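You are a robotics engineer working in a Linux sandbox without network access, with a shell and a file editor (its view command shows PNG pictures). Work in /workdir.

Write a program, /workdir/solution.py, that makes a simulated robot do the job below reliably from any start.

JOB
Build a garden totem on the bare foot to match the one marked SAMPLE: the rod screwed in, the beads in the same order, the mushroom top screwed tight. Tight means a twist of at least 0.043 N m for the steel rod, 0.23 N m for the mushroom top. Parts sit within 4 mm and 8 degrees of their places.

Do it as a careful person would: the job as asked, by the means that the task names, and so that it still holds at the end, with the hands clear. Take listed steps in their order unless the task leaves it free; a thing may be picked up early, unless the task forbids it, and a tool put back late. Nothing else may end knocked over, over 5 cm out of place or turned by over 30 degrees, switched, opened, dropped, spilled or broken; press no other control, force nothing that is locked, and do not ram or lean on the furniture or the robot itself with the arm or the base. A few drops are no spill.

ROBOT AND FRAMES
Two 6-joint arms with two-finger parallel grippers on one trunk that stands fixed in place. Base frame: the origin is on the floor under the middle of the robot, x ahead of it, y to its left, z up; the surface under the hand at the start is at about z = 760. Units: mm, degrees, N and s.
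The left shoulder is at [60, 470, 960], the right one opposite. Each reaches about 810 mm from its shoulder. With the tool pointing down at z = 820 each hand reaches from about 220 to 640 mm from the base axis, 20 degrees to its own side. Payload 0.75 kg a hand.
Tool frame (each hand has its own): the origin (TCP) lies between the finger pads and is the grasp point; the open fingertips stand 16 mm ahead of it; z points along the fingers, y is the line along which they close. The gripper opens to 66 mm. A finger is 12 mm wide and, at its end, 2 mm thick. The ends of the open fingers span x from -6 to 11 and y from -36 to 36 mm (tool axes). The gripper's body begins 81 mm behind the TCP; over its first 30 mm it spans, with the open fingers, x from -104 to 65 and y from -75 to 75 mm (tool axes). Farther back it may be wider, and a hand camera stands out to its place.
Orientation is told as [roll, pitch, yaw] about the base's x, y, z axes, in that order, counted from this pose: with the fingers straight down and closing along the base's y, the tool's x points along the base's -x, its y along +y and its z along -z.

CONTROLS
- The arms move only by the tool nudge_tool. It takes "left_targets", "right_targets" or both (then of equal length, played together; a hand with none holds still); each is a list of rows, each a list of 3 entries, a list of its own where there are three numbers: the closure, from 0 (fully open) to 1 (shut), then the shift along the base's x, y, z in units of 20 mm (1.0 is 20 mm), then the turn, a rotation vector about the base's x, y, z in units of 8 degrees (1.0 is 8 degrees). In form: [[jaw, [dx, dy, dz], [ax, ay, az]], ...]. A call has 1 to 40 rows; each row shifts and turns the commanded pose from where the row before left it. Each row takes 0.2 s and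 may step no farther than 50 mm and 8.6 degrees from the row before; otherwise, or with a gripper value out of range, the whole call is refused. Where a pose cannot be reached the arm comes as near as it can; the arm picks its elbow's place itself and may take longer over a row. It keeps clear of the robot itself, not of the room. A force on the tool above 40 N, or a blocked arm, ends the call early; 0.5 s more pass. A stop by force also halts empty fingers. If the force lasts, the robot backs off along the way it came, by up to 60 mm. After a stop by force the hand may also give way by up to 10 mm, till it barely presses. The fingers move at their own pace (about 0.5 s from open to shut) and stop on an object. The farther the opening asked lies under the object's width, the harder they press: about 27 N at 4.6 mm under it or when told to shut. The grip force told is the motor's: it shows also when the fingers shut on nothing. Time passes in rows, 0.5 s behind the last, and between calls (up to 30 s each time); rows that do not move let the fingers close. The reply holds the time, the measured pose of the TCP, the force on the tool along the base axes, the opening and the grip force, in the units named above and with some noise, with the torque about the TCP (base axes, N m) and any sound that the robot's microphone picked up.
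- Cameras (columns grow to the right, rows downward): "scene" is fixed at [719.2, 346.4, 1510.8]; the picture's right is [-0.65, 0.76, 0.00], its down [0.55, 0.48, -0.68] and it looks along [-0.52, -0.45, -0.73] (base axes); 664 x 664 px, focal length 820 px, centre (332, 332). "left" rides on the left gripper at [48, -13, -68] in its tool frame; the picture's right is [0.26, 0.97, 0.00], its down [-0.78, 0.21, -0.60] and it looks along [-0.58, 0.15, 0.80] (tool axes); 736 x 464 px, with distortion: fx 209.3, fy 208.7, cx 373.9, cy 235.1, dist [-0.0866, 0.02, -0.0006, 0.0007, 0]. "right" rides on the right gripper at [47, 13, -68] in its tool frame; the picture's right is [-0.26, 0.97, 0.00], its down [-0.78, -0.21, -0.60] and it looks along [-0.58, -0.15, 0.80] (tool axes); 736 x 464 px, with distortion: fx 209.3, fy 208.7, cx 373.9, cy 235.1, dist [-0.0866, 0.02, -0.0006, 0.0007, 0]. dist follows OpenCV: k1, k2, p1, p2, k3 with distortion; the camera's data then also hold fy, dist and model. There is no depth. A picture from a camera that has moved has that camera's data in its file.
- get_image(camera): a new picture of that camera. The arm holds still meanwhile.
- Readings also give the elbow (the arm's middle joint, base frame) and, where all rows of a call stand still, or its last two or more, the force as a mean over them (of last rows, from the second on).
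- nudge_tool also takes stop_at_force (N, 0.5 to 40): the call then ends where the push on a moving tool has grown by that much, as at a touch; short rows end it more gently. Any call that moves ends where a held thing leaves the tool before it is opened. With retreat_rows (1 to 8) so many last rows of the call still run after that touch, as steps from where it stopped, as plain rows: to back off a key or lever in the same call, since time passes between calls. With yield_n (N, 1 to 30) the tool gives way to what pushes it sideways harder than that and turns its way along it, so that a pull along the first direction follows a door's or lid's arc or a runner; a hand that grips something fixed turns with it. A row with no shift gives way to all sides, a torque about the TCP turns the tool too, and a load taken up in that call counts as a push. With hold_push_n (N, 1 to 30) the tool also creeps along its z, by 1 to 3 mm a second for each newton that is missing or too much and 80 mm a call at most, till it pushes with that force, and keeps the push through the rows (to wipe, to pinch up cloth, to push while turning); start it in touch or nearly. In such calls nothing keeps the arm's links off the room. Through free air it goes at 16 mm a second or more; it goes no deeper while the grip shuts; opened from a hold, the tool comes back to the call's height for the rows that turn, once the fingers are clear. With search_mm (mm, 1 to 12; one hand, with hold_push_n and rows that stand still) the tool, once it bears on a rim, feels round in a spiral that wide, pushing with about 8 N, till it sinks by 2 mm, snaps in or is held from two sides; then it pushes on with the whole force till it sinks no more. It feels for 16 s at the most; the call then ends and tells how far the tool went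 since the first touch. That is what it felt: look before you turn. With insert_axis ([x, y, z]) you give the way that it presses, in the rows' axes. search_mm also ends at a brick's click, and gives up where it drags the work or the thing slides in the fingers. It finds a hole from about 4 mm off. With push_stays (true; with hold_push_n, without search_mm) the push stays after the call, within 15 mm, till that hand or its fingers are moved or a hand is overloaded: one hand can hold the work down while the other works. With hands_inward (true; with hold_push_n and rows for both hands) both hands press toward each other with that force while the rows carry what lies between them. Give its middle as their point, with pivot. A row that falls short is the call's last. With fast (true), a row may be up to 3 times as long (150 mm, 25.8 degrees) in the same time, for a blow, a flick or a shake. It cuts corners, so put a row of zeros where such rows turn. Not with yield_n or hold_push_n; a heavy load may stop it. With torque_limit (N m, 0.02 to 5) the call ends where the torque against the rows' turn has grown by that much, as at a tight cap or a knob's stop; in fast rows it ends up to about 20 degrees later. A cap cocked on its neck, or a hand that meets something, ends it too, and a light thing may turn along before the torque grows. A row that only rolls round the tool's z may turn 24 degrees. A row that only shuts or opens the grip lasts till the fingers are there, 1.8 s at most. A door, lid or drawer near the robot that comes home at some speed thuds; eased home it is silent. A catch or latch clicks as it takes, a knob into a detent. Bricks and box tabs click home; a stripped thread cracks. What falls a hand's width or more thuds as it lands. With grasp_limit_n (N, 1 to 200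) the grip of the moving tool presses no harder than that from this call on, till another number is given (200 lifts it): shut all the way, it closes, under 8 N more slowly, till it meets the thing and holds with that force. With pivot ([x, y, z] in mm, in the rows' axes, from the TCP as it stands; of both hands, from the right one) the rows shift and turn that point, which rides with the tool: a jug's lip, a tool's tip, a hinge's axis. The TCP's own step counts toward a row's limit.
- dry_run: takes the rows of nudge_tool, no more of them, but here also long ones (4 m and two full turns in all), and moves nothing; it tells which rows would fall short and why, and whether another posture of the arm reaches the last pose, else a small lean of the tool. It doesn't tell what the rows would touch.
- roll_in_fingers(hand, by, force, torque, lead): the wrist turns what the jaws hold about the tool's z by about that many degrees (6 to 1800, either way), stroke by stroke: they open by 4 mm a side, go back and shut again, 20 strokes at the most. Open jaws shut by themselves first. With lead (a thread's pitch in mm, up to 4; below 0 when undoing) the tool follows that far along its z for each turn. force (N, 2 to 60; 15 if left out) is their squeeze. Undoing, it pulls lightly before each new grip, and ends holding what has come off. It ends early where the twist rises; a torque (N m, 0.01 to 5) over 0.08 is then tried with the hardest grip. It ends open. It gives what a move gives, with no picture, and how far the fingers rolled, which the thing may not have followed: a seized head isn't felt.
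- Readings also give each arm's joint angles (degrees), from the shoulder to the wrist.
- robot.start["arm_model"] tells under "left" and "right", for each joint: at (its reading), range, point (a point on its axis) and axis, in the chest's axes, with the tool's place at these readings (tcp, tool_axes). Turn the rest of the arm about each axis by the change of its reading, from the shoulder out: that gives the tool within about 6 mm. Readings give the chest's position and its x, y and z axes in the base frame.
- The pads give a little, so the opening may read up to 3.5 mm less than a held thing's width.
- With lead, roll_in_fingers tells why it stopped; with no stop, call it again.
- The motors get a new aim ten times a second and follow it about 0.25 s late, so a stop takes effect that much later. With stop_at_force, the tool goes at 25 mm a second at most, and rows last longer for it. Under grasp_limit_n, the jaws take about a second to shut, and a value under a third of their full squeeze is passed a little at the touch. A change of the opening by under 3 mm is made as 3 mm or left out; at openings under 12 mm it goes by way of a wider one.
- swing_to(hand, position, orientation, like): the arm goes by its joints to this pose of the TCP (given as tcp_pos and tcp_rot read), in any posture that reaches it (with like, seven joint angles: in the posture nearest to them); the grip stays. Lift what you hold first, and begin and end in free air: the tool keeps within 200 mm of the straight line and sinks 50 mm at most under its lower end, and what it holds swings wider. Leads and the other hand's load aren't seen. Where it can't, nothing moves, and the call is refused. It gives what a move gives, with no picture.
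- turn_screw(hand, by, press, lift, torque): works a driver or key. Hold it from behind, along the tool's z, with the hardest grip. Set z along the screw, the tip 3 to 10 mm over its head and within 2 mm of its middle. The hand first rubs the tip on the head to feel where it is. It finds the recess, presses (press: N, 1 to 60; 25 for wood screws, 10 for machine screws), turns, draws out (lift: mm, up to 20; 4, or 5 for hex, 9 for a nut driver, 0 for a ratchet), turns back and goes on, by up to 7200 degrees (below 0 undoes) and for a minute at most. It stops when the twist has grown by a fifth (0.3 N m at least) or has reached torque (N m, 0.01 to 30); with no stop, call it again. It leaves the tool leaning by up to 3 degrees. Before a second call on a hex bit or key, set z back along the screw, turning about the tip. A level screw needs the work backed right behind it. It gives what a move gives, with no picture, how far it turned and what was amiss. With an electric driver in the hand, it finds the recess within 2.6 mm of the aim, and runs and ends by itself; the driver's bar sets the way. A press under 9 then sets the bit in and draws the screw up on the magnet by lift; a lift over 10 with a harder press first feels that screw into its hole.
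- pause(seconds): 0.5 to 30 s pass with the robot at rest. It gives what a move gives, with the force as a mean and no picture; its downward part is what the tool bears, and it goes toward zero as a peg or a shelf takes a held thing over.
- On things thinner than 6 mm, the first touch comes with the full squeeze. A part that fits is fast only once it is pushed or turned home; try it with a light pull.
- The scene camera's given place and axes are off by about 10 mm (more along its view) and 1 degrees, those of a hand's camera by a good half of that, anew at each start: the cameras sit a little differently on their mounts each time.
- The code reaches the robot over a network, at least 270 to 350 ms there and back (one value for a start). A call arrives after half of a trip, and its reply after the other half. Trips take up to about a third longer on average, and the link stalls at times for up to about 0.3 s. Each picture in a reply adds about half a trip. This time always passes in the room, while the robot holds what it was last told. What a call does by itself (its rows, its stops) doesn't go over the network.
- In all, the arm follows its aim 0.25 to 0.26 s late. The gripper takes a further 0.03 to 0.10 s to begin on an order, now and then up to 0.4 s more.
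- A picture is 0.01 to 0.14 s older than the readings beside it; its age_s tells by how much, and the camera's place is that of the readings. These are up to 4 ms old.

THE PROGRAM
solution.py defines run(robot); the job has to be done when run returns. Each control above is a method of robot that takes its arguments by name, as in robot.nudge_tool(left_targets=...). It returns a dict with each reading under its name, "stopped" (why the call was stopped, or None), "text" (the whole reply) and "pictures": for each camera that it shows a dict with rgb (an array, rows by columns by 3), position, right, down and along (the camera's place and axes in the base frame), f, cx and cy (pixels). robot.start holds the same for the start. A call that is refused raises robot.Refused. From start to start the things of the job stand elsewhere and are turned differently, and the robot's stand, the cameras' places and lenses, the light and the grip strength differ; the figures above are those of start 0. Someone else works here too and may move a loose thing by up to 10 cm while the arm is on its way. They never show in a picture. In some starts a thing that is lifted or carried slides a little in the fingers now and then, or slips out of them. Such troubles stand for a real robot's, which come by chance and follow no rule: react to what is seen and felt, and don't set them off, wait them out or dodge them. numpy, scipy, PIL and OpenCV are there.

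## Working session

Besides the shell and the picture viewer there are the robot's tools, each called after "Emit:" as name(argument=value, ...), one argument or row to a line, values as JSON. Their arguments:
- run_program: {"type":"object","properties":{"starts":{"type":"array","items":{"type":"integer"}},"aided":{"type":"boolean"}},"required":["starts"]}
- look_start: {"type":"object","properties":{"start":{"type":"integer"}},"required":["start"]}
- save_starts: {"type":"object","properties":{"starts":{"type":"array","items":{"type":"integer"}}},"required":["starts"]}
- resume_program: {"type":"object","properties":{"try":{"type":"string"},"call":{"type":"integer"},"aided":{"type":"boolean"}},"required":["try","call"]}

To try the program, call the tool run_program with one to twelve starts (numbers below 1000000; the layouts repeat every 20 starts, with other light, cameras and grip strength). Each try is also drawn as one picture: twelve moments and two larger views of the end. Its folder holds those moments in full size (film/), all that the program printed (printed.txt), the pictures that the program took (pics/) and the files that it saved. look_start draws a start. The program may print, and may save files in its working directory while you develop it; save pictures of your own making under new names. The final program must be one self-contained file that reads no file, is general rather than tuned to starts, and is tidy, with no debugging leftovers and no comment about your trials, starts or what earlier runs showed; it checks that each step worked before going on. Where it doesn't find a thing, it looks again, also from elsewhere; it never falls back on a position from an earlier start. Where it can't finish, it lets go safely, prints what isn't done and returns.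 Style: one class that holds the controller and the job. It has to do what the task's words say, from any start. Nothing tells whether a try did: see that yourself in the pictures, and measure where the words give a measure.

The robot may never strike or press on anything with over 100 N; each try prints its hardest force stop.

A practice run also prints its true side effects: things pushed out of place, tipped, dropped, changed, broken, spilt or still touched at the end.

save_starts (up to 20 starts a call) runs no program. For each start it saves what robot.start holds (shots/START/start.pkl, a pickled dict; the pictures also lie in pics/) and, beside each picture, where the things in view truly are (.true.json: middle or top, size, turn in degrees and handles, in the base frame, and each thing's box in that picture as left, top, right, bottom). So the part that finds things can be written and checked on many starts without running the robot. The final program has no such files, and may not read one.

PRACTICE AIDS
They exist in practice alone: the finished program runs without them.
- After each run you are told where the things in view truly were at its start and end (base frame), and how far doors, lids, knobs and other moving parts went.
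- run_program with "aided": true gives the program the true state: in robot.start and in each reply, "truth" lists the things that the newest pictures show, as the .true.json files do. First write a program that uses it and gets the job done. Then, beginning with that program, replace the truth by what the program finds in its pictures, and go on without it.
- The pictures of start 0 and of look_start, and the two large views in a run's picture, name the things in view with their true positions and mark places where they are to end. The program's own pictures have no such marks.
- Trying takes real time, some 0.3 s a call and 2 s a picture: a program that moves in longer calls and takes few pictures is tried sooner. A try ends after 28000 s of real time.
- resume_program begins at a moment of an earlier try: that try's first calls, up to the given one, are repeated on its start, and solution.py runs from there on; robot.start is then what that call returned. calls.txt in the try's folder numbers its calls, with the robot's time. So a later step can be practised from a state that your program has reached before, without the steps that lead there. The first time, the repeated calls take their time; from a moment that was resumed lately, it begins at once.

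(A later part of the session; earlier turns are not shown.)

```bash
cd /workdir; cat src/e_job.py | sed -n 360,700p
```

```text
                q = joints_for(arm, spot - axes @ TURNING_POINT, axes)
                return in_range(q, -5 * DEG) and headroom(maps[8], arm_points(arm, q, points)).min() > 5

            swings = np.arange(56, -57, -8) if lean else np.arange(120, -121, -20)
            sweep = [leaning(heading(-shoulder_of(arm)) + swing * DEG, lean) for swing in swings]
            for run in [list(run) for passable, run in itertools.groupby(sweep, free) if passable]:
                angle = (len(run) - 1) * (swings[0] - swings[1]) * DEG
                choices.append(Record(arm=arm, sweep=run, angle=angle, fast=not lean, worth=angle - lean / 2))
        plan = max(choices, key=lambda choice: choice.worth, default=None)
        if not plan or plan.angle < 20 * DEG:
            raise RuntimeError("there is no room to turn the " + part.name)
        return plan

    # Handling the parts

    def approach(self, part, slack):
        """Brings the open fingers round a part, looking on the way; None if it shifts, or tilts by over `slack`."""
        pose = self.find(part)
        grasp = self.plan_grasp(part, pose)
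        arm = grasp.arm
        self.set_jaws(arm, grasp.opening)
        if grasp.ease < 0.3 or part is ROD:
            self.travel(arm, grasp.aloft, grasp.axes)
            self.look(arm)
            self.slide(arm, grasp.place + 65 * grasp.way, grasp.axes, 12)
        else:
            self.travel(arm, within_reach(arm, grasp.place + 65 * grasp.way, grasp.axes), grasp.axes)
        for height in (25, 0, None):
            view = self.look(arm)
            if part is ROD:  # close by, the camera sees the rod end on and can't make it out
                plausible = height != 25
            else:
                plausible = colour_share(view, part, pose, self.scenery(arm, part.name)) > 0.87 - slack / 2
            if part.name not in view.found and not plausible:
                self.forget(part)
                return None
            seen = view.found.get(part.name, pose)
            before = axis_near(part, pose, Z)
            after, shift = axis_near(part, seen, before), np.linalg.norm(seen.place - pose.place)
            if shift > (12 if height == 25 else 5) or tilt_between(before, after) > slack:
                return None
            axes = turn(np.cross(before, after) * TILT_SLACKS[0] / slack) @ grasp.axes
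            pose, grasp = seen, grasp_with(part, seen, axes, self.maps(part.name))
            if not grasp:
                return None
            if height is not None:
                self.slide(arm, grasp.place + height * grasp.way, grasp.axes, 12)
            if height != 25:
                self.settle(arm, grasp.place, grasp.axes, leeway=1.0)
        grasp.arm = arm
        return grasp

    def pick_up(self, part):
        grasp = next(filter(None, (self.approach(part, slack) for slack in TILT_SLACKS)), None)
        if not grasp:
            raise RuntimeError("the " + part.name + " doesn't keep still")
        arm = grasp.arm
        self.set_jaws(arm, 0)
        self.forget(part)
        if not self.grips(arm, part):
            raise RuntimeError("the grasp missed the " + part.name)
        arm.part, arm.held = part, pinched(grasp.pose, self.tool(arm))
        self.slide(arm, grasp.place + (20 + part.hover) * grasp.way, grasp.axes, 10, free=False)
        return arm

    def let_go(self, arm, clear_at):
        """Opens the fingers where they are and lifts them to this height."""
        part, tool = arm.part, self.tool(arm)
        self.poses[part.name] = Record(place=posed(arm.held.place, tool), axes=tool.axes @ arm.held.axes)
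        arm.part = None
        self.set_jaws(arm, opening_for(part))
        self.slide(arm, tool.place * FLAT + Z * clear_at, tool.axes, 15)

    def plan_setting_down(self, arm):
        """The tool's pose that stands the held part on a free and handy spot of the board; the rod is laid down."""
        part, held, maps, choices = arm.part, arm.held, self.maps(), []
        wanted = upright_grip(part, held)[0] - (part is ROD) * np.pi / 2
        leans = np.clip(wanted, *SETTING_LEANS) + np.array([-18, -8, 0, 8, 18]) * DEG
        leans = np.unique(np.clip(leans, *SETTING_LEANS))
        points = gripper_points(opening_for(part))
        core = posed(np.linspace(-0.4, 0.4, 12)[:, None] * Z * part.height, held)
        ends = np.r_[posed(part.corners, held), points[points[:, 2] > 15] + Z]
        shoulder = min(map(shoulder_of, self.arms), key=np.linalg.norm)
        for spots in free_spots(maps, part.radius):
            for spot, swing, lean in itertools.product(spots, np.arange(-120, 121, 30) * DEG, leans):
                axes = leaning(heading(spot - shoulder_of(arm)) + swing, lean)
                place = spot - axes @ held.place * FLAT + Z * (1 - (ends @ axes[2]).min())
                ease = ease_of(arm, maps, np.r_[points, core], [place, place + 40 * Z], axes)
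                if ease is not None:
                    pose, far = Record(arm=arm, place=place, axes=axes), max(np.linalg.norm(spot - shoulder) - 580, 0)
                    choices.append((ease - 3 * abs(lean - wanted) - far / 100 - times_tried(pose, self.tried), pose))
            if choices:
                self.tried.append(max(choices, key=lambda choice: choice[0])[1])
                return self.tried[-1].place, self.tried[-1].axes
        raise RuntimeError("there is no room to put the " + part.name + " down")

    def set_down(self, arm):
        part, (place, axes) = arm.part, self.plan_setting_down(arm)
        self.travel(arm, place + 30 * Z, axes)
        self.look(arm)
        self.slide(arm, place + 6 * Z, axes, 12)
        self.sink(arm, place + 6 * Z, axes, (3, 6))
        self.let_go(arm, place[2] + 70)
        self.forget(part)

    def bring_over_foot(self, part):
        """Takes a part and holds it upright a little over its way in; gives the arm and its tool axes."""
        arm = next((arm for arm in self.arms if arm.part is part), None)
        for earlier in range(8):
            if not arm or not arm.part:
                arm = self.pick_up(part)
            plan = self.plan_placing(arm, part, arm.held, self.maps(*self.built))
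            if not plan:
                self.set_down(arm)
                continue
            self.travel(arm, self.place_over(arm, plan.axes, part.hover), plan.axes)
            if part is ROD and not earlier:
                self.feel_length(arm, plan.axes)
            if self.check_hold(arm):
                return arm, plan.axes
        raise RuntimeError("the " + part.name + " can't be held upright")

    def place_over(self, arm, axes, gap):
        """The tool's place that holds the part's lower end this far over its way in."""
        return self.foot + Z * (arm.part.entry + gap) - axes @ lower_end(arm.part, arm.held)

    def depth_in(self, arm):
        """Looks how far the part's lower end lies under its way in; a touch may have swung the rod."""
        if arm.part is ROD:
            self.check_hold(arm)
        else:
            self.look_at_foot(arm)
        return arm.part.entry - posed(lower_end(arm.part, arm.held), self.tool(arm))[2]

    def feel_length(self, arm, axes):
        """Sets the rod on the foot beside the hole, to feel how far it has slid through the fingers."""
        self.look_at_foot(arm)
        place = self.place_over(arm, axes, 0) + 12 * unit(axes[:, 1] * FLAT)
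        self.sink(arm, place, axes, np.r_[np.arange(-ROD.hover, 0, 4), 0, 2, 4])
        self.look_at_foot(arm)
        for _ in range(2):
            slid = posed(lower_end(ROD, arm.held), self.tool(arm))[2] - ROD.entry
            arm.held = Record(place=arm.held.place - slid * axis_near(ROD, arm.held, BACKWARD), axes=arm.held.axes)
            if self.check_hold(arm):
                break
        self.slide(arm, self.tool(arm).place + 10 * Z, axes, 5)

    def touch_down(self, arm, axes, depth):
        """Lowers the part on the totem's axis; gives how far its end got into its way in."""
        end = lower_end(arm.part, arm.held)
        self.slide(arm, self.place_over(arm, axes, 4), axes, 8)
        self.look_at_foot(arm)
        self.settle(arm, self.place_over(arm, axes, 4), axes, end, 0.5)
        self.sink(arm, self.place_over(arm, axes, 0), axes, np.arange(-2, depth + 1, 2))
        reached = self.depth_in(arm)
        if arm.part is ROD and 0.3 < reached < 2:  # caught on the hole's chamfer
            self.settle(arm, self.place_over(arm, axes, -ROD_LEAD_IN), axes, end, 0.5, 3)
            reached = self.depth_in(arm)
        return reached

    def enter(self, part, depth, enough):
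        """Feeds a part's lower end into the foot or onto the rod, feeling about if it doesn't go at once."""
        arm, axes = self.bring_over_foot(part)
        held = arm.held
        for arm.held in likely_holds(part, held):
            upright = tilt_to(axes @ axis_near(part, arm.held, BACKWARD)).T @ axes
            if self.touch_down(arm, upright, depth) > enough:
                return arm, upright
            arm.held = held
            self.slide(arm, self.tool(arm).place + 20 * Z, upright, 8)
            if not self.check_hold(arm):
                break
        raise RuntimeError("the " + part.name + " doesn't go in")

    def height_on_totem(self, view, part):
        """How far over its seat a part shows on the totem; None if it doesn't show there."""
        middle = upright_at(self.foot + Z * (self.seat(part) + part.thread / 2))
        seen = view and find_standing(view, part, middle, np.array([0.7, 0.7, 4]))
        if not seen or (np.abs(seen.place - middle.place) > [4, 4, 10]).any():
            return None
        return seen.place[2] - self.seat(part)

    def confirm(self, view, part):
        if self.height_on_totem(view, part) is not None:
            self.poses[part.name] = upright_at(self.foot + Z * (self.seat(part) + part.thread))
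            self.built.append(part.name)
        return part.name in self.built

    def add(self, part):
        """Stands the rod in the foot, threads a bead or sets the top on the rod, and sees that it is there."""
        if part.name in self.last_spots and not any(arm.part for arm in self.arms):
            if self.confirm(self.view_spot(Z * self.seat(part), 190, 25 * DEG), part):
                return
            if part.name in self.poses and np.linalg.norm(self.poses[part.name].place[:2]) < 15:
                self.forget(part)
        if part is ROD:
            arm, axes = self.enter(part, ROD_LEAD_IN + 3, 1.6)
        elif part is TOP:
            arm, axes = self.enter(part, TOP_LEAD_IN + 3, 4.0)
        else:
            arm, axes = self.enter(part, 12, 8.0)
            height = release_height(part, arm.held, axes, self.seat(part))
            self.slide(arm, self.foot + Z * height - axes @ arm.held.place, axes, 8, free=False)
        self.let_go(arm, max(self.seat(part) + part.height / 2 + part.thread, ROD_TIP) + 35)
        if not self.confirm(self.look_at_foot(arm), part):
            raise RuntimeError("the " + part.name + " doesn't show on the totem")

    # Screwing

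    def sweep(self, plan, orientations, height, **options):
        """Swings the tool round the totem's axis."""
        route = [joints_for(plan.arm, self.foot + Z * height - axes @ TURNING_POINT, axes) for axes in orientations]
        self.steer(plan.arm, route, fast=plan.fast, **options)

    def stroke(self, plan, part, height, force, push, **limit):
        """Grips at this height, turns clockwise, lets go and turns back; True if the twist ended the turn."""
        arm, axes = plan.arm, plan.sweep[0]
        self.settle(arm, self.foot + Z * height - axes @ TURNING_POINT, axes, TURNING_POINT, 1.3, 3)
        self.set_jaws(arm, 0, force)
        if not self.grips(arm, part):
            raise RuntimeError("the fingers missed the " + part.name)
        self.sweep(plan, plan.sweep[1:], height - push, free=False, **limit)
        tight = "torque" in (self.reply["stopped"] or "")
        self.set_jaws(arm, min(2 * part.radius + 13, FULL_OPENING))
        reached = np.argmax([(axes * self.tool(arm).axes).sum() for axes in plan.sweep])
        self.sweep(plan, plan.sweep[max(reached - 1, 0)::-1], height)
        return tight

    def spare_thread(self, part):
        """Looks from the side how far a part still stands over its seat."""
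        for arm in self.arms:
            if arm.opening < FULL_OPENING:
                self.set_jaws(arm, FULL_OPENING)
        for aside in (0, 0.6, -0.6):
            spare = self.height_on_totem(self.view_spot(Z * (ROD_TIP - 20), 150, 40 * DEG, aside), part)
            if spare is not None:
                return float(np.clip(spare, 0, part.thread))
        raise RuntimeError("the " + part.name + " doesn't show on the totem")

    def begin_strokes(self, plan, part, height):
        """Comes down round the part and looks from both ends of a stroke, with the fingers open."""
        arm, middle = plan.arm, len(plan.sweep) // 2
        axes = plan.sweep[middle]
        self.set_jaws(arm, opening_for(part))
        self.travel(arm, within_reach(arm, self.foot + Z * (height + 55) - axes @ TURNING_POINT, axes), axes)
        self.look_at_foot(arm)
        self.slide(arm, self.foot + Z * height - axes @ TURNING_POINT, axes, 12)
        self.sweep(plan, plan.sweep[middle::-1], height)
        self.look_at_foot(arm)
        self.sweep(plan, plan.sweep[1:], height)
        self.look_at_foot(arm)
        self.sweep(plan, plan.sweep[-2::-1], height)

    def tighten_rod(self):
        """The rod's small twist drowns in the joints' friction: turns on till it shows home, then some more."""
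        plan = self.plan_strokes(ROD)
        for _ in range(4):
            spare = self.spare_thread(ROD)
            home, height = spare < 1.5, self.seat(ROD) + ROD.turning_level + spare
            self.begin_strokes(plan, ROD, height)
            for done in np.arange(0, spare + (2.5 if home else 1), PITCH * plan.angle / (2 * np.pi)):
                self.stroke(plan, ROD, height - min(done, spare), FULL_GRIP, 4 if spare - done > 3 else 1.5)
            if home:
                self.poses[ROD.name] = upright_at(self.foot + Z * self.seat(ROD))
                return
        raise RuntimeError("the rod doesn't go down its thread")

    def tighten_top(self):
        """Turns the top till the twist stops two strokes in a row; grips harder if the fingers slip before."""
        plan, spare = self.plan_strokes(TOP), self.spare_thread(TOP)
        height, force, stops = self.seat(TOP) + TOP.turning_level + spare, 19.0, 0
        self.begin_strokes(plan, TOP, height)
        for done in np.arange(0, 2 * TOP_THREAD, PITCH * plan.angle / (2 * np.pi)):
            tight = self.stroke(plan, TOP, height - min(done, spare), force, 3 if spare - done > 2 else 1.5,
                                torque_limit=1.3 * TOP_TWIST)
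            stops = stops + 1 if tight else 0
            if stops == 2:
                break
            force += done > spare + 1.5
        if self.spare_thread(TOP) > 2 or stops < 2:
            raise RuntimeError("the top doesn't screw tight")

    # The job

    def recover(self):
        """After a trouble: notes what has left the fingers, frees empty ones and lifts the hand."""
        for arm in self.arms:
            if arm.parked:
                continue
            tool = self.tool(arm)
            if arm.part and not self.grips(arm, arm.part):
                self.last_spots[arm.part.name], arm.part = tool.place, None
            if not arm.part:
                self.set_jaws(arm, FULL_OPENING)
            self.slide(arm, tool.place + Z * 30, tool.axes, 10)

    def attempt(self, step, *parts):
        """Does a step; after a trouble, makes things safe and begins it anew. False if it never works."""
        for earlier in range(8):
            try:
                if earlier:
                    self.recover()
                step(*parts)
                return True
            except Exception as trouble:
                print("Trouble:", trouble)
        return False

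    def withdraw(self):
        for arm in self.arms:
            if arm.part:
                self.set_down(arm)
            if arm.white is not None:
                self.park(arm)

    def steps(self):
        yield "finding the board", self.find_board
        yield "reading the sample", self.read_sample
        yield "standing the rod in the foot", self.add, ROD
        yield "screwing the rod tight", self.tighten_rod
        for bead in self.order:
            yield "threading the " + bead.name, self.add, bead
        yield "setting the top on the rod", self.add, TOP
        yield "screwing the top tight", self.tighten_top

    def build(self):
        steps = self.steps()
        for name, *step in steps:
            if not self.attempt(*step):
                print("Not done:", ", ".join([name] + [later[0] for later in steps]))
                self.attempt(self.recover)
        self.attempt(self.withdraw)


def run(robot):
    TotemBuilder(robot).build()
```

```bash
cd /workdir; cat src/d_room.py; cat src/dev.py | head -180; cat src/p9.py
```

```text
# Room for the arm

MAP_CELL, MAP_HALF = 2.0, 500.0
EASE_OF_MARGIN = {22: 1.1, 14: 1.05, 8: 0.9, 4: 0.6, 2: 0.1, 0: -1.0, -2: -2.0}


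def height_maps(bodies):
    """The height of the table and of what is on it, with everything widened by each of the margins."""
    heights = np.full((int(2 * MAP_HALF / MAP_CELL) + 1,) * 2, -BOARD_THICKNESS, np.float32)
    fixed = [body.corners for body in BOARD if body.paint != "paper"]
    for corners in sorted(fixed + bodies, key=lambda corners: corners[:, 2].max()):
        cv2.fillConvexPoly(heights, cv2.convexHull(cells_of(corners)), float(corners[:, 2].max()))
    return {margin: cv2.morphologyEx(heights, cv2.MORPH_DILATE if margin > 0 else cv2.MORPH_ERODE, disc_of(abs(margin)))
            for margin in EASE_OF_MARGIN}


def disc_of(radius):
    return cv2.getStructuringElement(cv2.MORPH_ELLIPSE, (2 * int(radius / MAP_CELL) + 1,) * 2)


def cells_of(points):
    return np.round(np.clip(points[:, :2] + MAP_HALF, 0, 2 * MAP_HALF) / MAP_CELL).astype(np.int32)


def headroom(heights, points):
    """How far each point keeps above the map."""
    columns, rows = cells_of(points).T
    return points[:, 2] - heights[rows, columns]


def free_spots(maps, radius):
    """Two lists of spots on the board: those with room all round, and all that a part of this radius fits on."""
    spots = box(range(-110, 41, 30), range(-210, 211, 30), (0,))
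    free = [spot for spot in spots if headroom(maps[4], spot + circle(8) * radius).min() >= 0]
    return [spot for spot in free if np.linalg.norm(spot) > 100 and spot[1] > -100
            and headroom(maps[14], spot + circle(8) * 18).min() >= 0], free


def skin(sections, gap=9.0):
    """Points all over a body that is given by rectangular sections: z, the span in x and the span in y."""
    points = []
    for ends in zip(sections, sections[1:]):
        first, last = np.array([[[x0, y0, z], [x1, y1, z]] for z, x0, x1, y0, y1 in ends], float)
        size = np.maximum(first[1] - first[0], last[1] - last[0]) + np.abs(first[0] - last[0]) * Z
        shares = box(*[np.linspace(0, 1, 2 + int(length / gap)) for length in size])
        shares = shares[((shares == 0) | (shares == 1)).any(1)]
        low, high = first[:, None] + shares[:, 2:] * (last - first)[:, None]
        points.append(low + shares * (high - low))
    return np.concatenate(points)


FINGER = skin([(16, -2, 10, 0, 2), (-45, -26, 28, 5, 27), (-75, -20, 20, 5, 27)], 7)
GRIPPER_BODY = np.r_[skin([(-74, -20, 20, -75, 75), (-100, -26, 24, -75, 75)]),  # the fingers' rail
                     skin([(-69, 35, 60, -24, 24), (-82, 22, 65, -24, 24), (-95, 22, 60, -24, 24)]),  # the camera
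                     skin([(-87, -39, 33, -25, 25), (-100, -39, 33, -40, 40)]),  # the motor
                     skin([(-95, -104, -96, -25, 25), (-117, -114, -39, -25, 25)]),  # the housing beside it
                     skin([(-115, -39, 39, -39, 39), (-220, -39, 39, -39, 39)], 14)]  # the wrist


def gripper_points(opening):
    return np.r_[FINGER + Y * opening / 2, (FINGER + Y * opening / 2) * [1, -1, 1], GRIPPER_BODY]


def arm_points(arm, q, tool_points):
    """The given points on the tool, and points under the forearm, in the board's frame."""
    tool = true_pose(arm.hand, arm.model, q)
    forearm = about_z(q[0] - arm.model[9]) @ about_y(q[1] + q[2])
    underside = box((35,), (-35, -12, 12, 35), np.arange(0, -FOREARM, -20))
    return np.r_[posed(tool_points, tool), tool.place - HAND * tool.axes[:, 2] + underside @ forearm.T]


def feasible(arm, q, tool_points, slack=0.0):
    """Whether the joints are within their range and the tool keeps off the robot's shelf."""
    tcp, axes, _ = forward(arm.hand, q)
    return in_range(q, slack) and bool(((tcp + tool_points @ axes.T)[:, ::2] > SHELF_EDGE).any(1).all())


def ease_of(arm, maps, tool_points, places, axes):
    """How well the arm can pass these places with these tool axes: from 1 down, or None if it can't."""
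    qs = [joints_for(arm, place, axes) for place in places]
    if not all(feasible(arm, q, tool_points) for q in qs):
        return None
    points = np.concatenate([arm_points(arm, q, tool_points) for q in qs])
    limits = np.minimum(qs - JOINT_MIN, JOINT_MAX - qs).min() / (12 * DEG)
    strain, crowding = 0.3 * max(1 - limits, 0) + np.abs(qs)[:, [3, 5]].max(0) @ [0.2, 0.1], 10
    for margin, ease in EASE_OF_MARGIN.items():
        close = headroom(maps[margin], points) < 1.5
        if not close.any():
            return ease - strain - 0.2 * crowding / (crowding + 10)
        points, crowding = points[close], close.sum()
    return None


def line_between(arm, start, place, axes, step=25.0, swing=8 * DEG):
    """Joint angles along the straight way from a pose to another."""
    vector = turn_vector(axes @ start.axes.T)
    count = int(np.ceil(max(np.linalg.norm(place - start.place) / step, np.linalg.norm(vector) / swing, 1)))
    poses = [(start.place + share * (place - start.place), turn(share * vector) @ start.axes)
             for share in np.arange(1, count + 1) / count]
    return [joints_for(arm, within_reach(arm, *pose), pose[1]) for pose in poses]


def route_between(arm, maps, tool_points, start, place, axes):
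    """Joint angles straight up, across at the lowest safe height, and straight down."""
    goal = Record(place=place, axes=axes)
    for height in np.arange(40, 400, 20):
        up, down = (line_between(arm, end, end.place + Z * max(height - end.place[2], 0), end.axes)
                    for end in (start, goal))
        count = 2 + int((np.abs(down[-1] - up[-1]) / np.array([3.5, 3.5, 4, 6, 6, 7]) / DEG).max())
        across = np.linspace(up[-1], down[-1], count)
        if all(feasible(arm, q, tool_points, 4 * DEG) and headroom(maps[22], arm_points(arm, q, tool_points)).min() > 15
               for q in across):
            return up + list(across[1:]) + down[-2::-1] + [joints_for(arm, place, axes)]
    raise RuntimeError("no free way for the " + arm.hand + " arm")


def axis_near(part, pose, way):
    """The part's axis; for a part that is alike at both ends, the end that points more this way."""
    axis = pose.axes[:, 2]
    return -axis if part is not TOP and axis @ way < 0 else axis


def upright_grip(part, held):
    """The tool's lean that holds a part upright, and the tool's axes that do so at azimuth zero."""
    up = axis_near(part, held, BACKWARD)
    lean = np.arctan2(-up[0], -up[2])
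    return lean, tilt_to(leaning(0, lean) @ up).T @ leaning(0, lean)


def lower_end(part, held):
    return held.place - axis_near(part, held, BACKWARD) * part.height / 2


def opening_for(part):
    return min(2 * part.radius + 20, FULL_OPENING)


def grasp_with(part, pose, axes, maps):
    """Where these tool axes take a part, with the fingertips just clear of the ground; None if they can't."""
    way = unit(Z - axes[:, 1] * axes[2, 1])
    place = pose.place + axis_near(part, pose, Z) * part.grip_level - axes @ GRIP_POINT
    tips = box((-1, 4, 9), np.linspace(2 * part.radius - 3, opening_for(part) + 4, 6) / 2, (16,))
    lack = 2.5 - headroom(maps[2], place + np.r_[tips, tips * [1, -1, 1]] @ axes.T).min()
    place = place + way * max(lack, 0) / way[2]
    return Record(place=place, axes=axes, way=way, pose=pose, lack=max(lack, 0)) if lack < 8 else None


def times_tried(pose, earlier):
    return sum(old.arm is pose.arm and np.linalg.norm(old.place - pose.place) < 15
               and (old.axes * pose.axes).sum() > 1 + 2 * np.cos(25 * DEG) for old in earlier)


def pinched(pose, tool):
    """How a part in this pose sits in the tool once the fingers have shut and squared it."""
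    axes = tool.axes.T @ pose.axes
    return Record(place=(pose.place - tool.place) @ tool.axes * [1, 0, 1],
                  axes=turn(np.cross(axes[:, 2], axes[:, 2] * [1, 0, 1])) @ axes)


def likely_holds(part, held):
    """The hold about as it is thought to be, then ways in which it may be a little off."""
    if part is ROD:
        return [swung(held, shift) for shift in (0, -2, 2)]
    outward = np.cross(Y, axis_near(part, held, BACKWARD))
    return [Record(place=held.place + ahead * outward + aside * Y, axes=held.axes)
            for ahead, aside in ((0.5, 0), (1.3, 0), (3, 0), (-1.8, 0), (0.8, 2.2), (0.8, -2.2))]


def release_height(part, held, axes, seat):
    """How low a bead's middle can be led down the rod before the fingers or the palm meet something."""
    fingers = np.concatenate(finger_corners(2 * part.radius))
    lowest = min(((fingers - held.place) @ axes[2]).min(), -part.height / 2)
    return max(seat - part.height / 2 - lowest + 1.5, ROD_TIP + (74 + held.place[2]) / axes[2, 2])




# ---- development layer: logging only ----
import pickle, time, traceback, builtins
np.set_printoptions(suppress=True, linewidth=250, precision=1)
LOG = open("log.txt", "w")
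STATE = None


class Proxy:
    def __init__(s, robot):
        s.r, s.n, s.truth, s.t, s.start, s.Refused, s.pics = robot, 0, {}, 0.0, robot.start, robot.Refused, 0
        s.note(robot.start)

    def note(s, r):
        for t in r.get("truth", []):
            s.truth[t["name"]] = dict(t, n=s.n)
        s.t = r.get("t", s.t)

    def __getattr__(s, name):
        def call(**kw):
            r = getattr(s.r, name)(**kw)
            s.n += 1
            s.note(r)
            ex = [l for l in r["text"].split("\n") if not l.startswith(("left_", "right_", "chest", "t:", "taken", "left joints", "right joints", "truth", "stops so far"))]
            if ex:
                say("   #", ex)
            return r
        return call


def say(*a):
    builtins.print("%4d %5.0f" % (PROXY.n, PROXY.t), *a, file=LOG, flush=True)


def print(*a):
    say("PRINT", *a)
    builtins.print(PROXY.n, *a)


def brief(x):
    if isinstance(x, Record):
        if hasattr(x, "name"): return x.name
        if hasattr(x, "hand"): return x.hand
        if hasattr(x, "rgb"): return "view"
        if hasattr(x, "sweep"): return "plan(%s %d)" % (x.arm.hand, x.angle / DEG)
        if hasattr(x, "place"): return "pose(%s z%s%s)" % (x.place, x.axes[:, 2].round(2).tolist(), " q%.2f" % x.quality if hasattr(x, "quality") else "")
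        return "rec"
    if isinstance(x, np.ndarray): return str(x) if x.ndim == 1 else "M"
    if isinstance(x, tuple): return "(" + ", ".join(map(brief, x)) + ")"
    if isinstance(x, (float, np.floating)): return "%.2f" % x
    return str(x)


class Dev(TotemBuilder):
    views = []

    def frame(s):
        T = s.robot.truth
        if "totem board" not in T: return None
        if not hasattr(s, "fr"):
            f = T["totem board"]; B = about_z(np.radians(f["yaw"] + 90))
            s.fr = np.array(f["centre"]) * FLAT + B @ [30, 0, 0] + 770 * Z, B
        return s.fr

    def true(s, name):
        t = s.robot.truth.get(name); fr = s.frame()
        return None if not (t and fr) else Record(p=(np.array(t["centre"]) - fr[0]) @ fr[1], tilt=t.get("tilt", 0), yaw=t.get("yaw", 0), age=s.robot.n - t["n"])

    def tell(s, name):
        t = s.true(name)
        return "-" if not t else "%s t%d y%d%s" % (t.p, t.tilt, t.yaw, " (old)" if t.age else "")

    def look(s, arm):
        t0 = time.process_time(); v = super().look(arm); tool = s.tool(arm)
        out = []
        for name, pose in v.found.items():
            t = s.true(name)
            out.append("%s %s t%d/%s q%.2f" % (name[:2], pose.place - t.p if t else pose.place, np.arccos(min(1, pose.axes[2, 2])) / DEG, t.tilt if t else "?", getattr(pose, 'quality', 1)))
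        say("  look", arm.hand, "q%.2f" % v.quality, "at", tool.place, "dq", arm.model[:6] / DEG, "foot", s.foot[:2], "cpu %.1f" % (time.process_time() - t0), "|", "; ".join(out))
        if arm.part:
            say("     held", arm.part.name, "est", posed(arm.held.place, tool), "t%d" % (np.arccos(abs((tool.axes @ arm.held.axes)[2, 2])) / DEG), "true", s.tell(arm.part.name), "foot", s.tell("bare totem foot"), "w", s.reading(arm, "grip_width"))
        s.views.append(dict(n=s.robot.n, hand=arm.hand, eye=v.eye, axes=v.axes, white=v.white, quality=v.quality, tool=vars(tool), mount=(arm.mount.eye, arm.mount.axes), lens=(v.focal, v.middle, v.dist),
                            opening=float(s.reading(arm, "grip_width")), part=arm.part and arm.part.name, held=arm.part and vars(arm.held), built=list(s.built), foot=s.foot,
                            truth={k: vars(s.true(k)) for k in s.robot.truth if s.true(k)}, poses={k: vars(p) for k, p in s.poses.items()}))
        return v

    def check_hold(s, arm):
        before = arm.held; r = super().check_hold(arm)
        if arm.held is not before:
            say("     hold changed", brief(before), "->", brief(arm.held), "est", posed(arm.held.place, s.tool(arm)))
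        return r

    def feel_length(s, arm, axes):
        before = arm.held; r = super().feel_length(arm, axes)
        say("     length felt", arm.held.place - before.place)
        return r

    def stroke(s, plan, part, height, force, push, **k):
        y0 = s.true(part.name); r = super().stroke(plan, part, height, force, push, **k); y1 = s.true(part.name)
        say("  stroke h%.1f f%d" % (height, force), r, "Tz %.2f" % s.tz, "turn", y0 and round((y0.yaw - y1.yaw + 30) % 360 - 30), s.tell(part.name), "foot", s.tell("bare totem foot"), "Fz", s.fz)
        return r

    def sweep(s, plan, orientations, height, **k):
        super().sweep(plan, orientations, height, **k)
        if k: s.fz, s.tz = s.reading(plan.arm, "wrist_force"), s.reading(plan.arm, "wrist_torque")[2]

    def plan_grasp(s, part, pose):
        g = super().plan_grasp(part, pose)
        say("  grasp", part.name, g.arm.hand, "pose", brief(pose), "true", s.tell(part.name), "q", joints_for(g.arm, g.place, g.axes) / DEG, "lean %d" % (upright_grip(part, pinched(pose, g))[0] / DEG), "lack %.1f ease %.1f" % (g.lack, g.ease))
        return g

    def sink(s, arm, place, axes, depths):
        s.shorts = []; inner = s.slide
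        def slide(a, p, *r, **k):
            inner(a, p, *r, **k); s.shorts.append("%.1f/%d" % (s.tool(a).place[2] - p[2], s.reading(a, "wrist_force")[2]))
        s.slide = slide
        try: super().sink(arm, place, axes, depths)
        finally: del s.slide; say("     sink", *s.shorts)

    def touch_down(s, arm, axes, depth):
        r = super().touch_down(arm, axes, depth)
        say("  touch got %.1f" % r, "end", posed(lower_end(arm.part, arm.held), s.tool(arm)), "true", s.tell(arm.part.name), "foot", s.tell("bare totem foot"))
        return r

    def set_jaws(s, arm, opening, force=FULL_GRIP):
        super().set_jaws(arm, opening, force)

    def attempt(s, step, *parts):
        s.saved[s.robot.n] = pickle.dumps(dict(arms=[{**vars(a), "part": a.part and a.part.name, "mount": Record(**{**vars(a.mount), "rgb": None})} for a in s.arms], poses=s.poses, built=s.built, foot=s.foot,
                                               last_spots=s.last_spots, order=[b.name for b in s.order or []], fr=s.frame()))
        say("== STEP", step.__name__, *map(brief, parts))
        return super().attempt(step, *parts)


def traced(name):
    inner = getattr(Dev, name)
    def outer(s, *a, **k):
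        try:
            r = inner(s, *a, **k)
        except Exception as e:
            say(" ", name, *map(brief, a), "RAISED", e); raise
        part = next((x for x in a if isinstance(x, Record) and hasattr(x, "name")), None)
        say(" ", name, *map(brief, a), "->", brief(r), "| true " + s.tell(part.name) if part else "")
        return r
    outer.__name__ = name
    setattr(Dev, name, outer)


for _name in ("approach", "pick_up", "height_on_totem", "set_down", "let_go", "spare_thread", "begin_strokes", "recover", "lock_on", "view_spot"):
    traced(_name)


def run(robot):
    global PROXY
    PROXY = Proxy(robot)
    b = Dev.__new__(Dev) if STATE else Dev(PROXY); b.saved = {}
    try:
        if STATE:
            st = pickle.loads(STATE[0]); PROXY.n = STATE[1]; b.robot, b.reply, b.arms = PROXY, PROXY.start, [Record(), Record()]
            for a, d in zip(b.arms, st.pop("arms")):
                vars(a).update(d); a.part = a.part and PARTS[a.part]; a.command = None
            vars(b).update(st); b.order = [PARTS[n] for n in b.order]
            steps = b.steps; b.steps = lambda: itertools.islice(steps(), STATE[2], None)
        b.build()
        say("END", *[(n, b.tell(n)) for n in PARTS])
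    except Exception:
        say(traceback.format_exc()); builtins.print(traceback.format_exc()[-600:])
    finally:
        pickle.dump((b.views, b.saved), open("views.pkl", "wb"))
# experiment: the rod is really held elsewhere / at another angle than believed; stop after it stands in the foot
_pick = Dev.pick_up
def pick_up(s, part):
    c = np.random.default_rng(int(abs(s.robot.start["left_tcp_pos"][0] * 1000 + s.robot.start["right_tcp_pos"][2] * 10)))
    slide, swing = c.choice([0, 6, 15, 31, 31, 45]), c.choice([3, -3, -5, 5, -7, 7])
    ROD.grip_level += slide
    try: arm = _pick(s, part)
    finally: ROD.grip_level -= slide
    arm.held = swung(Record(place=arm.held.place + slide * axis_near(ROD, arm.held, BACKWARD), axes=arm.held.axes), swing)
    print("FALSE BELIEF slide", slide, "swing", swing)
    return arm
Dev.pick_up = pick_up
_steps = Dev.steps
Dev.steps = lambda s: itertools.islice(_steps(s), 3)
```

```bash
cd /workdir; ls runs/045_start359; sed -n 18,30p runs/045_start359/calls.txt | cut -c1-600; cat src/a_head.py
```

```text
calls.txt
film
film.png
log.txt
pics
printed.txt
solution.py
views.pkl
18 33.3 s get_image
19 35.0 s nudge_tool
20 38.4 s nudge_tool
21 40.4 s nudge_tool
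22 41.5 s swing_to
23 43.2 s nudge_tool
24 44.2 s swing_to
25 45.9 s nudge_tool
26 48.0 s nudge_tool
27 49.0 s swing_to
28 50.7 s nudge_tool
29 51.8 s swing_to
30 53.4 s nudge_tool
"""Builds the garden totem: the rod screwed in, the beads as on the sample, the top screwed tight.

Lengths are in mm and angles in radians. Things are placed in the board's frame: its origin lies on
the board under the middle of the foot's cleats, z points up and the sample stands toward -y.
"""
import itertools
from types import SimpleNamespace as Record

import cv2
import numpy as np
from scipy.linalg import block_diag
from scipy.spatial import ConvexHull
from scipy.spatial.transform import Rotation

DEG = np.pi / 180
X, Y, Z = np.eye(3)
FLAT = X + Y

# The arms: two links and a wrist whose three axes meet.
SHOULDER = {"left": np.array([60.0, 470, 960]), "right": np.array([60.0, -470, 960])}
UPPER_ARM, ELBOW_BEND, FOREARM, HAND, LONGEST_SPAN = 305.9, 11.25 * DEG, 300.0, 200.0, 595.0
JOINT_MIN = np.array([-110, -60, 31, -160, 14, -168]) * DEG
JOINT_MAX = np.array([110, 68.5, 150, 160, 120, 168]) * DEG
JOINT_JERK = np.array([0.08, 0.1, 0.15, 0.18, 0.18, 0.2]) * DEG  # scatter of a stop, by friction
SHELF_EDGE = np.array([180.0, 835])  # x and z of the front edge of the shelf that bears the arms
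DOWN = np.diag([-1.0, 1.0, -1.0])
FULL_OPENING, FULL_GRIP = 66.0, 200.0
GRIP_POINT = np.array([2.0, 0, 7])  # where the pads hold best, in the tool's frame
TURNING_POINT = GRIP_POINT * Z
BACKWARD = -Z - 0.1 * X  # in the tool's frame, toward the upper end of a held part

# The board and what is fixed on it.
BOARD_LEVEL, BOARD_THICKNESS = 770.0, 10.0
BOARD_MIN, BOARD_MAX = np.array([-140.0, -235]), np.array([80.0, 235])
HOLDER, SAMPLE = np.array([-10.0, -85, 0]), np.array([32.0, -185, 0])
FOOT_HEIGHT, SAMPLE_HEIGHT = 30.0, 192.0
ROD_LENGTH, ROD_LEAD_IN, ROD_THREAD = 144.0, 3.0, 7.0
TOP_LEAD_IN, TOP_THREAD = 7.0, 5.0
ROD_TIP = FOOT_HEIGHT + ROD_LENGTH - ROD_LEAD_IN - ROD_THREAD
PITCH = 1.25
TOP_TWIST = 0.23  # N m

# Colours of upward faces against the grey of the foot, and the shade on upright faces.
PAINT = {"paper": (1.13, 0.99, 0.79), "wood": (1.13, 0.91, 0.65), "label": (1.3, 1.32, 1.35),
         "stone": (1, 1, 1), "brown": (0.85, 0.66, 0.54), "hole": (0.35, 0.35, 0.35), None: (1, 1, 1)}
SHADE = np.array([0.58, 0.54, 0.46])
TONE_SPREAD = np.array([0.35, 0.2, 0.08])


# Geometry

def unit(v):
    return v / np.maximum(np.linalg.norm(v, axis=-1, keepdims=True), 1e-9)


def turn(vector):
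    return Rotation.from_rotvec(vector).as_matrix()


def turn_vector(matrix):
    return Rotation.from_matrix(matrix).as_rotvec()


def about_y(angle):
    c, s = np.cos(angle), np.sin(angle)
    return np.array([[c, 0, s], [0, 1, 0], [-s, 0, c]])


def about_z(angle):
    c, s = np.cos(angle), np.sin(angle)
    return np.array([[c, -s, 0], [s, c, 0], [0, 0, 1]])


def heading(v):
    return np.arctan2(v[..., 1], v[..., 0])


def wrap(angle):
    return (angle + np.pi) % (2 * np.pi) - np.pi


def tilt_to(axis):
    """The shortest turn that takes z onto the axis."""
    way = heading(axis)
    return about_z(way) @ about_y(np.arccos(np.clip(axis[2], -1, 1))) @ about_z(-way)


def leaning(azimuth, lean):
    """Tool axes with the fingers down, leaning toward the azimuth, the camera's side underneath."""
    return about_z(azimuth) @ about_y(-lean) @ DOWN


def circle(count):
    angle = np.arange(count) * 2 * np.pi / count
    return np.stack([np.cos(angle), np.sin(angle), 0 * angle], 1)


def box(xs, ys, zs):
    return np.array(list(itertools.product(xs, ys, zs)), float)


def lathe(profile, count=36):
    """Corners of a turned shape whose profile is given as (radius, height) pairs."""
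    widen = 2 / (1 + np.cos(np.pi / count))
    return np.concatenate([circle(count) * radius * widen + Z * z for radius, z in profile])


def posed(points, pose):
    return pose.place + points @ pose.axes.T


def upright_at(place):
    return Record(place=place, axes=np.eye(3))


def tilt_between(a, b):
    return np.arccos(np.clip(a @ b, -1, 1))


def over_board(points, margin=0.0):
    return ((points[..., :2] > BOARD_MIN - margin) & (points[..., :2] < BOARD_MAX + margin)).all(-1)


# Kinematics

def forward(hand, q):
    """Tool position, tool axes and Jacobian in the base frame."""
    waist = about_z(q[0])
    forearm = waist @ about_y(q[1] + q[2])
    rolled = forearm @ about_z(q[3])
    axes = rolled @ about_y(q[4]) @ about_z(q[5])
    elbow = SHOULDER[hand] + UPPER_ARM * (waist @ about_y(q[1] + ELBOW_BEND))[:, 2]
    wrist = elbow + FOREARM * forearm[:, 2]
    tcp = wrist + HAND * axes[:, 2]
    hinges = np.array([Z, waist[:, 1], waist[:, 1], forearm[:, 2], rolled[:, 1], axes[:, 2]])
    levers = tcp - np.array([SHOULDER[hand], SHOULDER[hand], elbow, wrist, wrist, wrist])
    return tcp, axes, np.c_[np.cross(hinges, levers), hinges].T


def inverse(hand, tcp, axes):
    """Joint angles with the elbow up; out of reach, the arm is stretched toward the pose."""
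    wrist = tcp - HAND * axes[:, 2] - SHOULDER[hand]
    out, span = np.hypot(*wrist[:2]), np.linalg.norm(wrist)
    cosine = (UPPER_ARM ** 2 + span ** 2 - FOREARM ** 2) / (2 * UPPER_ARM * span)
    upper = np.arctan2(out, wrist[2]) - np.arccos(np.clip(cosine, -1, 1))
    fore = np.arctan2(out - UPPER_ARM * np.sin(upper), wrist[2] - UPPER_ARM * np.cos(upper))
    rest = (about_z(heading(wrist)) @ about_y(fore)).T @ axes
    return np.array([heading(wrist), upper - ELBOW_BEND, fore - upper + ELBOW_BEND, heading(rest[:, 2]),
                     np.arccos(np.clip(rest[2, 2], -1, 1)), np.arctan2(rest[2, 1], -rest[2, 0])])


def true_pose(hand, model, q):
    """The tool's pose in the board's frame. The model holds six joint offsets and the board's place and turn."""
    tcp, axes, _ = forward(hand, q + model[:6])
    board = about_z(model[9])
    return Record(place=(tcp - model[6:9]) @ board, axes=board.T @ axes)


def joints_for(arm, place, axes):
    board = about_z(arm.model[9])
    return inverse(arm.hand, arm.model[6:9] + board @ place, board @ axes) - arm.model[:6]


def in_range(q, slack=0.0):
    return bool(((q > JOINT_MIN - slack) & (q < JOINT_MAX + slack)).all())


def shoulder_of(arm):
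    return (SHOULDER[arm.hand] - arm.model[6:9]) @ about_z(arm.model[9])


def within_reach(arm, place, axes):
    """The place, drawn level toward the shoulder as far as the arm's length asks."""
    wrist = place - HAND * axes[:, 2] - shoulder_of(arm)
    excess = np.hypot(*wrist[:2]) - np.sqrt(max(LONGEST_SPAN ** 2 - wrist[2] ** 2, 0))
    return place - unit(wrist * FLAT) * max(excess, 0)


def dead_band(q):
    """How far each joint's command lies from its angle at rest: the middle (sag) and half the width."""
    fore = FOREARM * np.sin(q[1] + q[2])
    out = UPPER_ARM * np.sin(q[1] + ELBOW_BEND) + fore
    return (np.array([0, -0.00256 * out, -0.0015 * fore, 0, -0.1, 0]) * DEG,
            np.array([0.14, 0.1 + 0.00157 * out, 0.45, 0.15, 0.2, 0.2]) * DEG)


def fewest_joints(jacobian, miss):
    """The joint step that takes out a miss best, given that each joint that moves stops a little off."""
    choices = []
    for used in itertools.product((0, 1), repeat=6):
        columns = jacobian * used
        step = np.linalg.solve(columns.T @ columns + 30 * np.eye(6), columns.T @ miss)
        step = np.sign(step) * used * np.maximum(np.abs(step), 1.5 * JOINT_JERK)
        choices.append((((miss - jacobian @ step) ** 2).sum() + ((columns * JOINT_JERK) ** 2).sum(), step))
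    return min(choices, key=lambda choice: choice[0])[1]


def read_pose(reply, hand):
    axes = Rotation.from_euler("xyz", reply[hand + "_tcp_rot"], degrees=True).as_matrix() @ DOWN
    return np.array(reply[hand + "_tcp_pos"], float), axes


def read_joints(reply, hand):
    """The six joint angles, sharpened by the finer reading of the tool's pose."""
    side = -1 if hand == "left" else 1
    q = np.radians(reply[hand + "_joint angles"])[[0, 1, 3, 4, 5, 6]] * [side, 1, 1, side, 1, side]
    tcp, axes = read_pose(reply, hand)
    place, frame, jacobian = forward(hand, q)
    weighted = jacobian.T * np.repeat([1 / 150 ** 2, 1], 3)
    miss = np.r_[tcp - place, turn_vector(axes @ frame.T)]
    return q + np.linalg.solve(weighted @ jacobian + np.eye(6), weighted @ miss)
```

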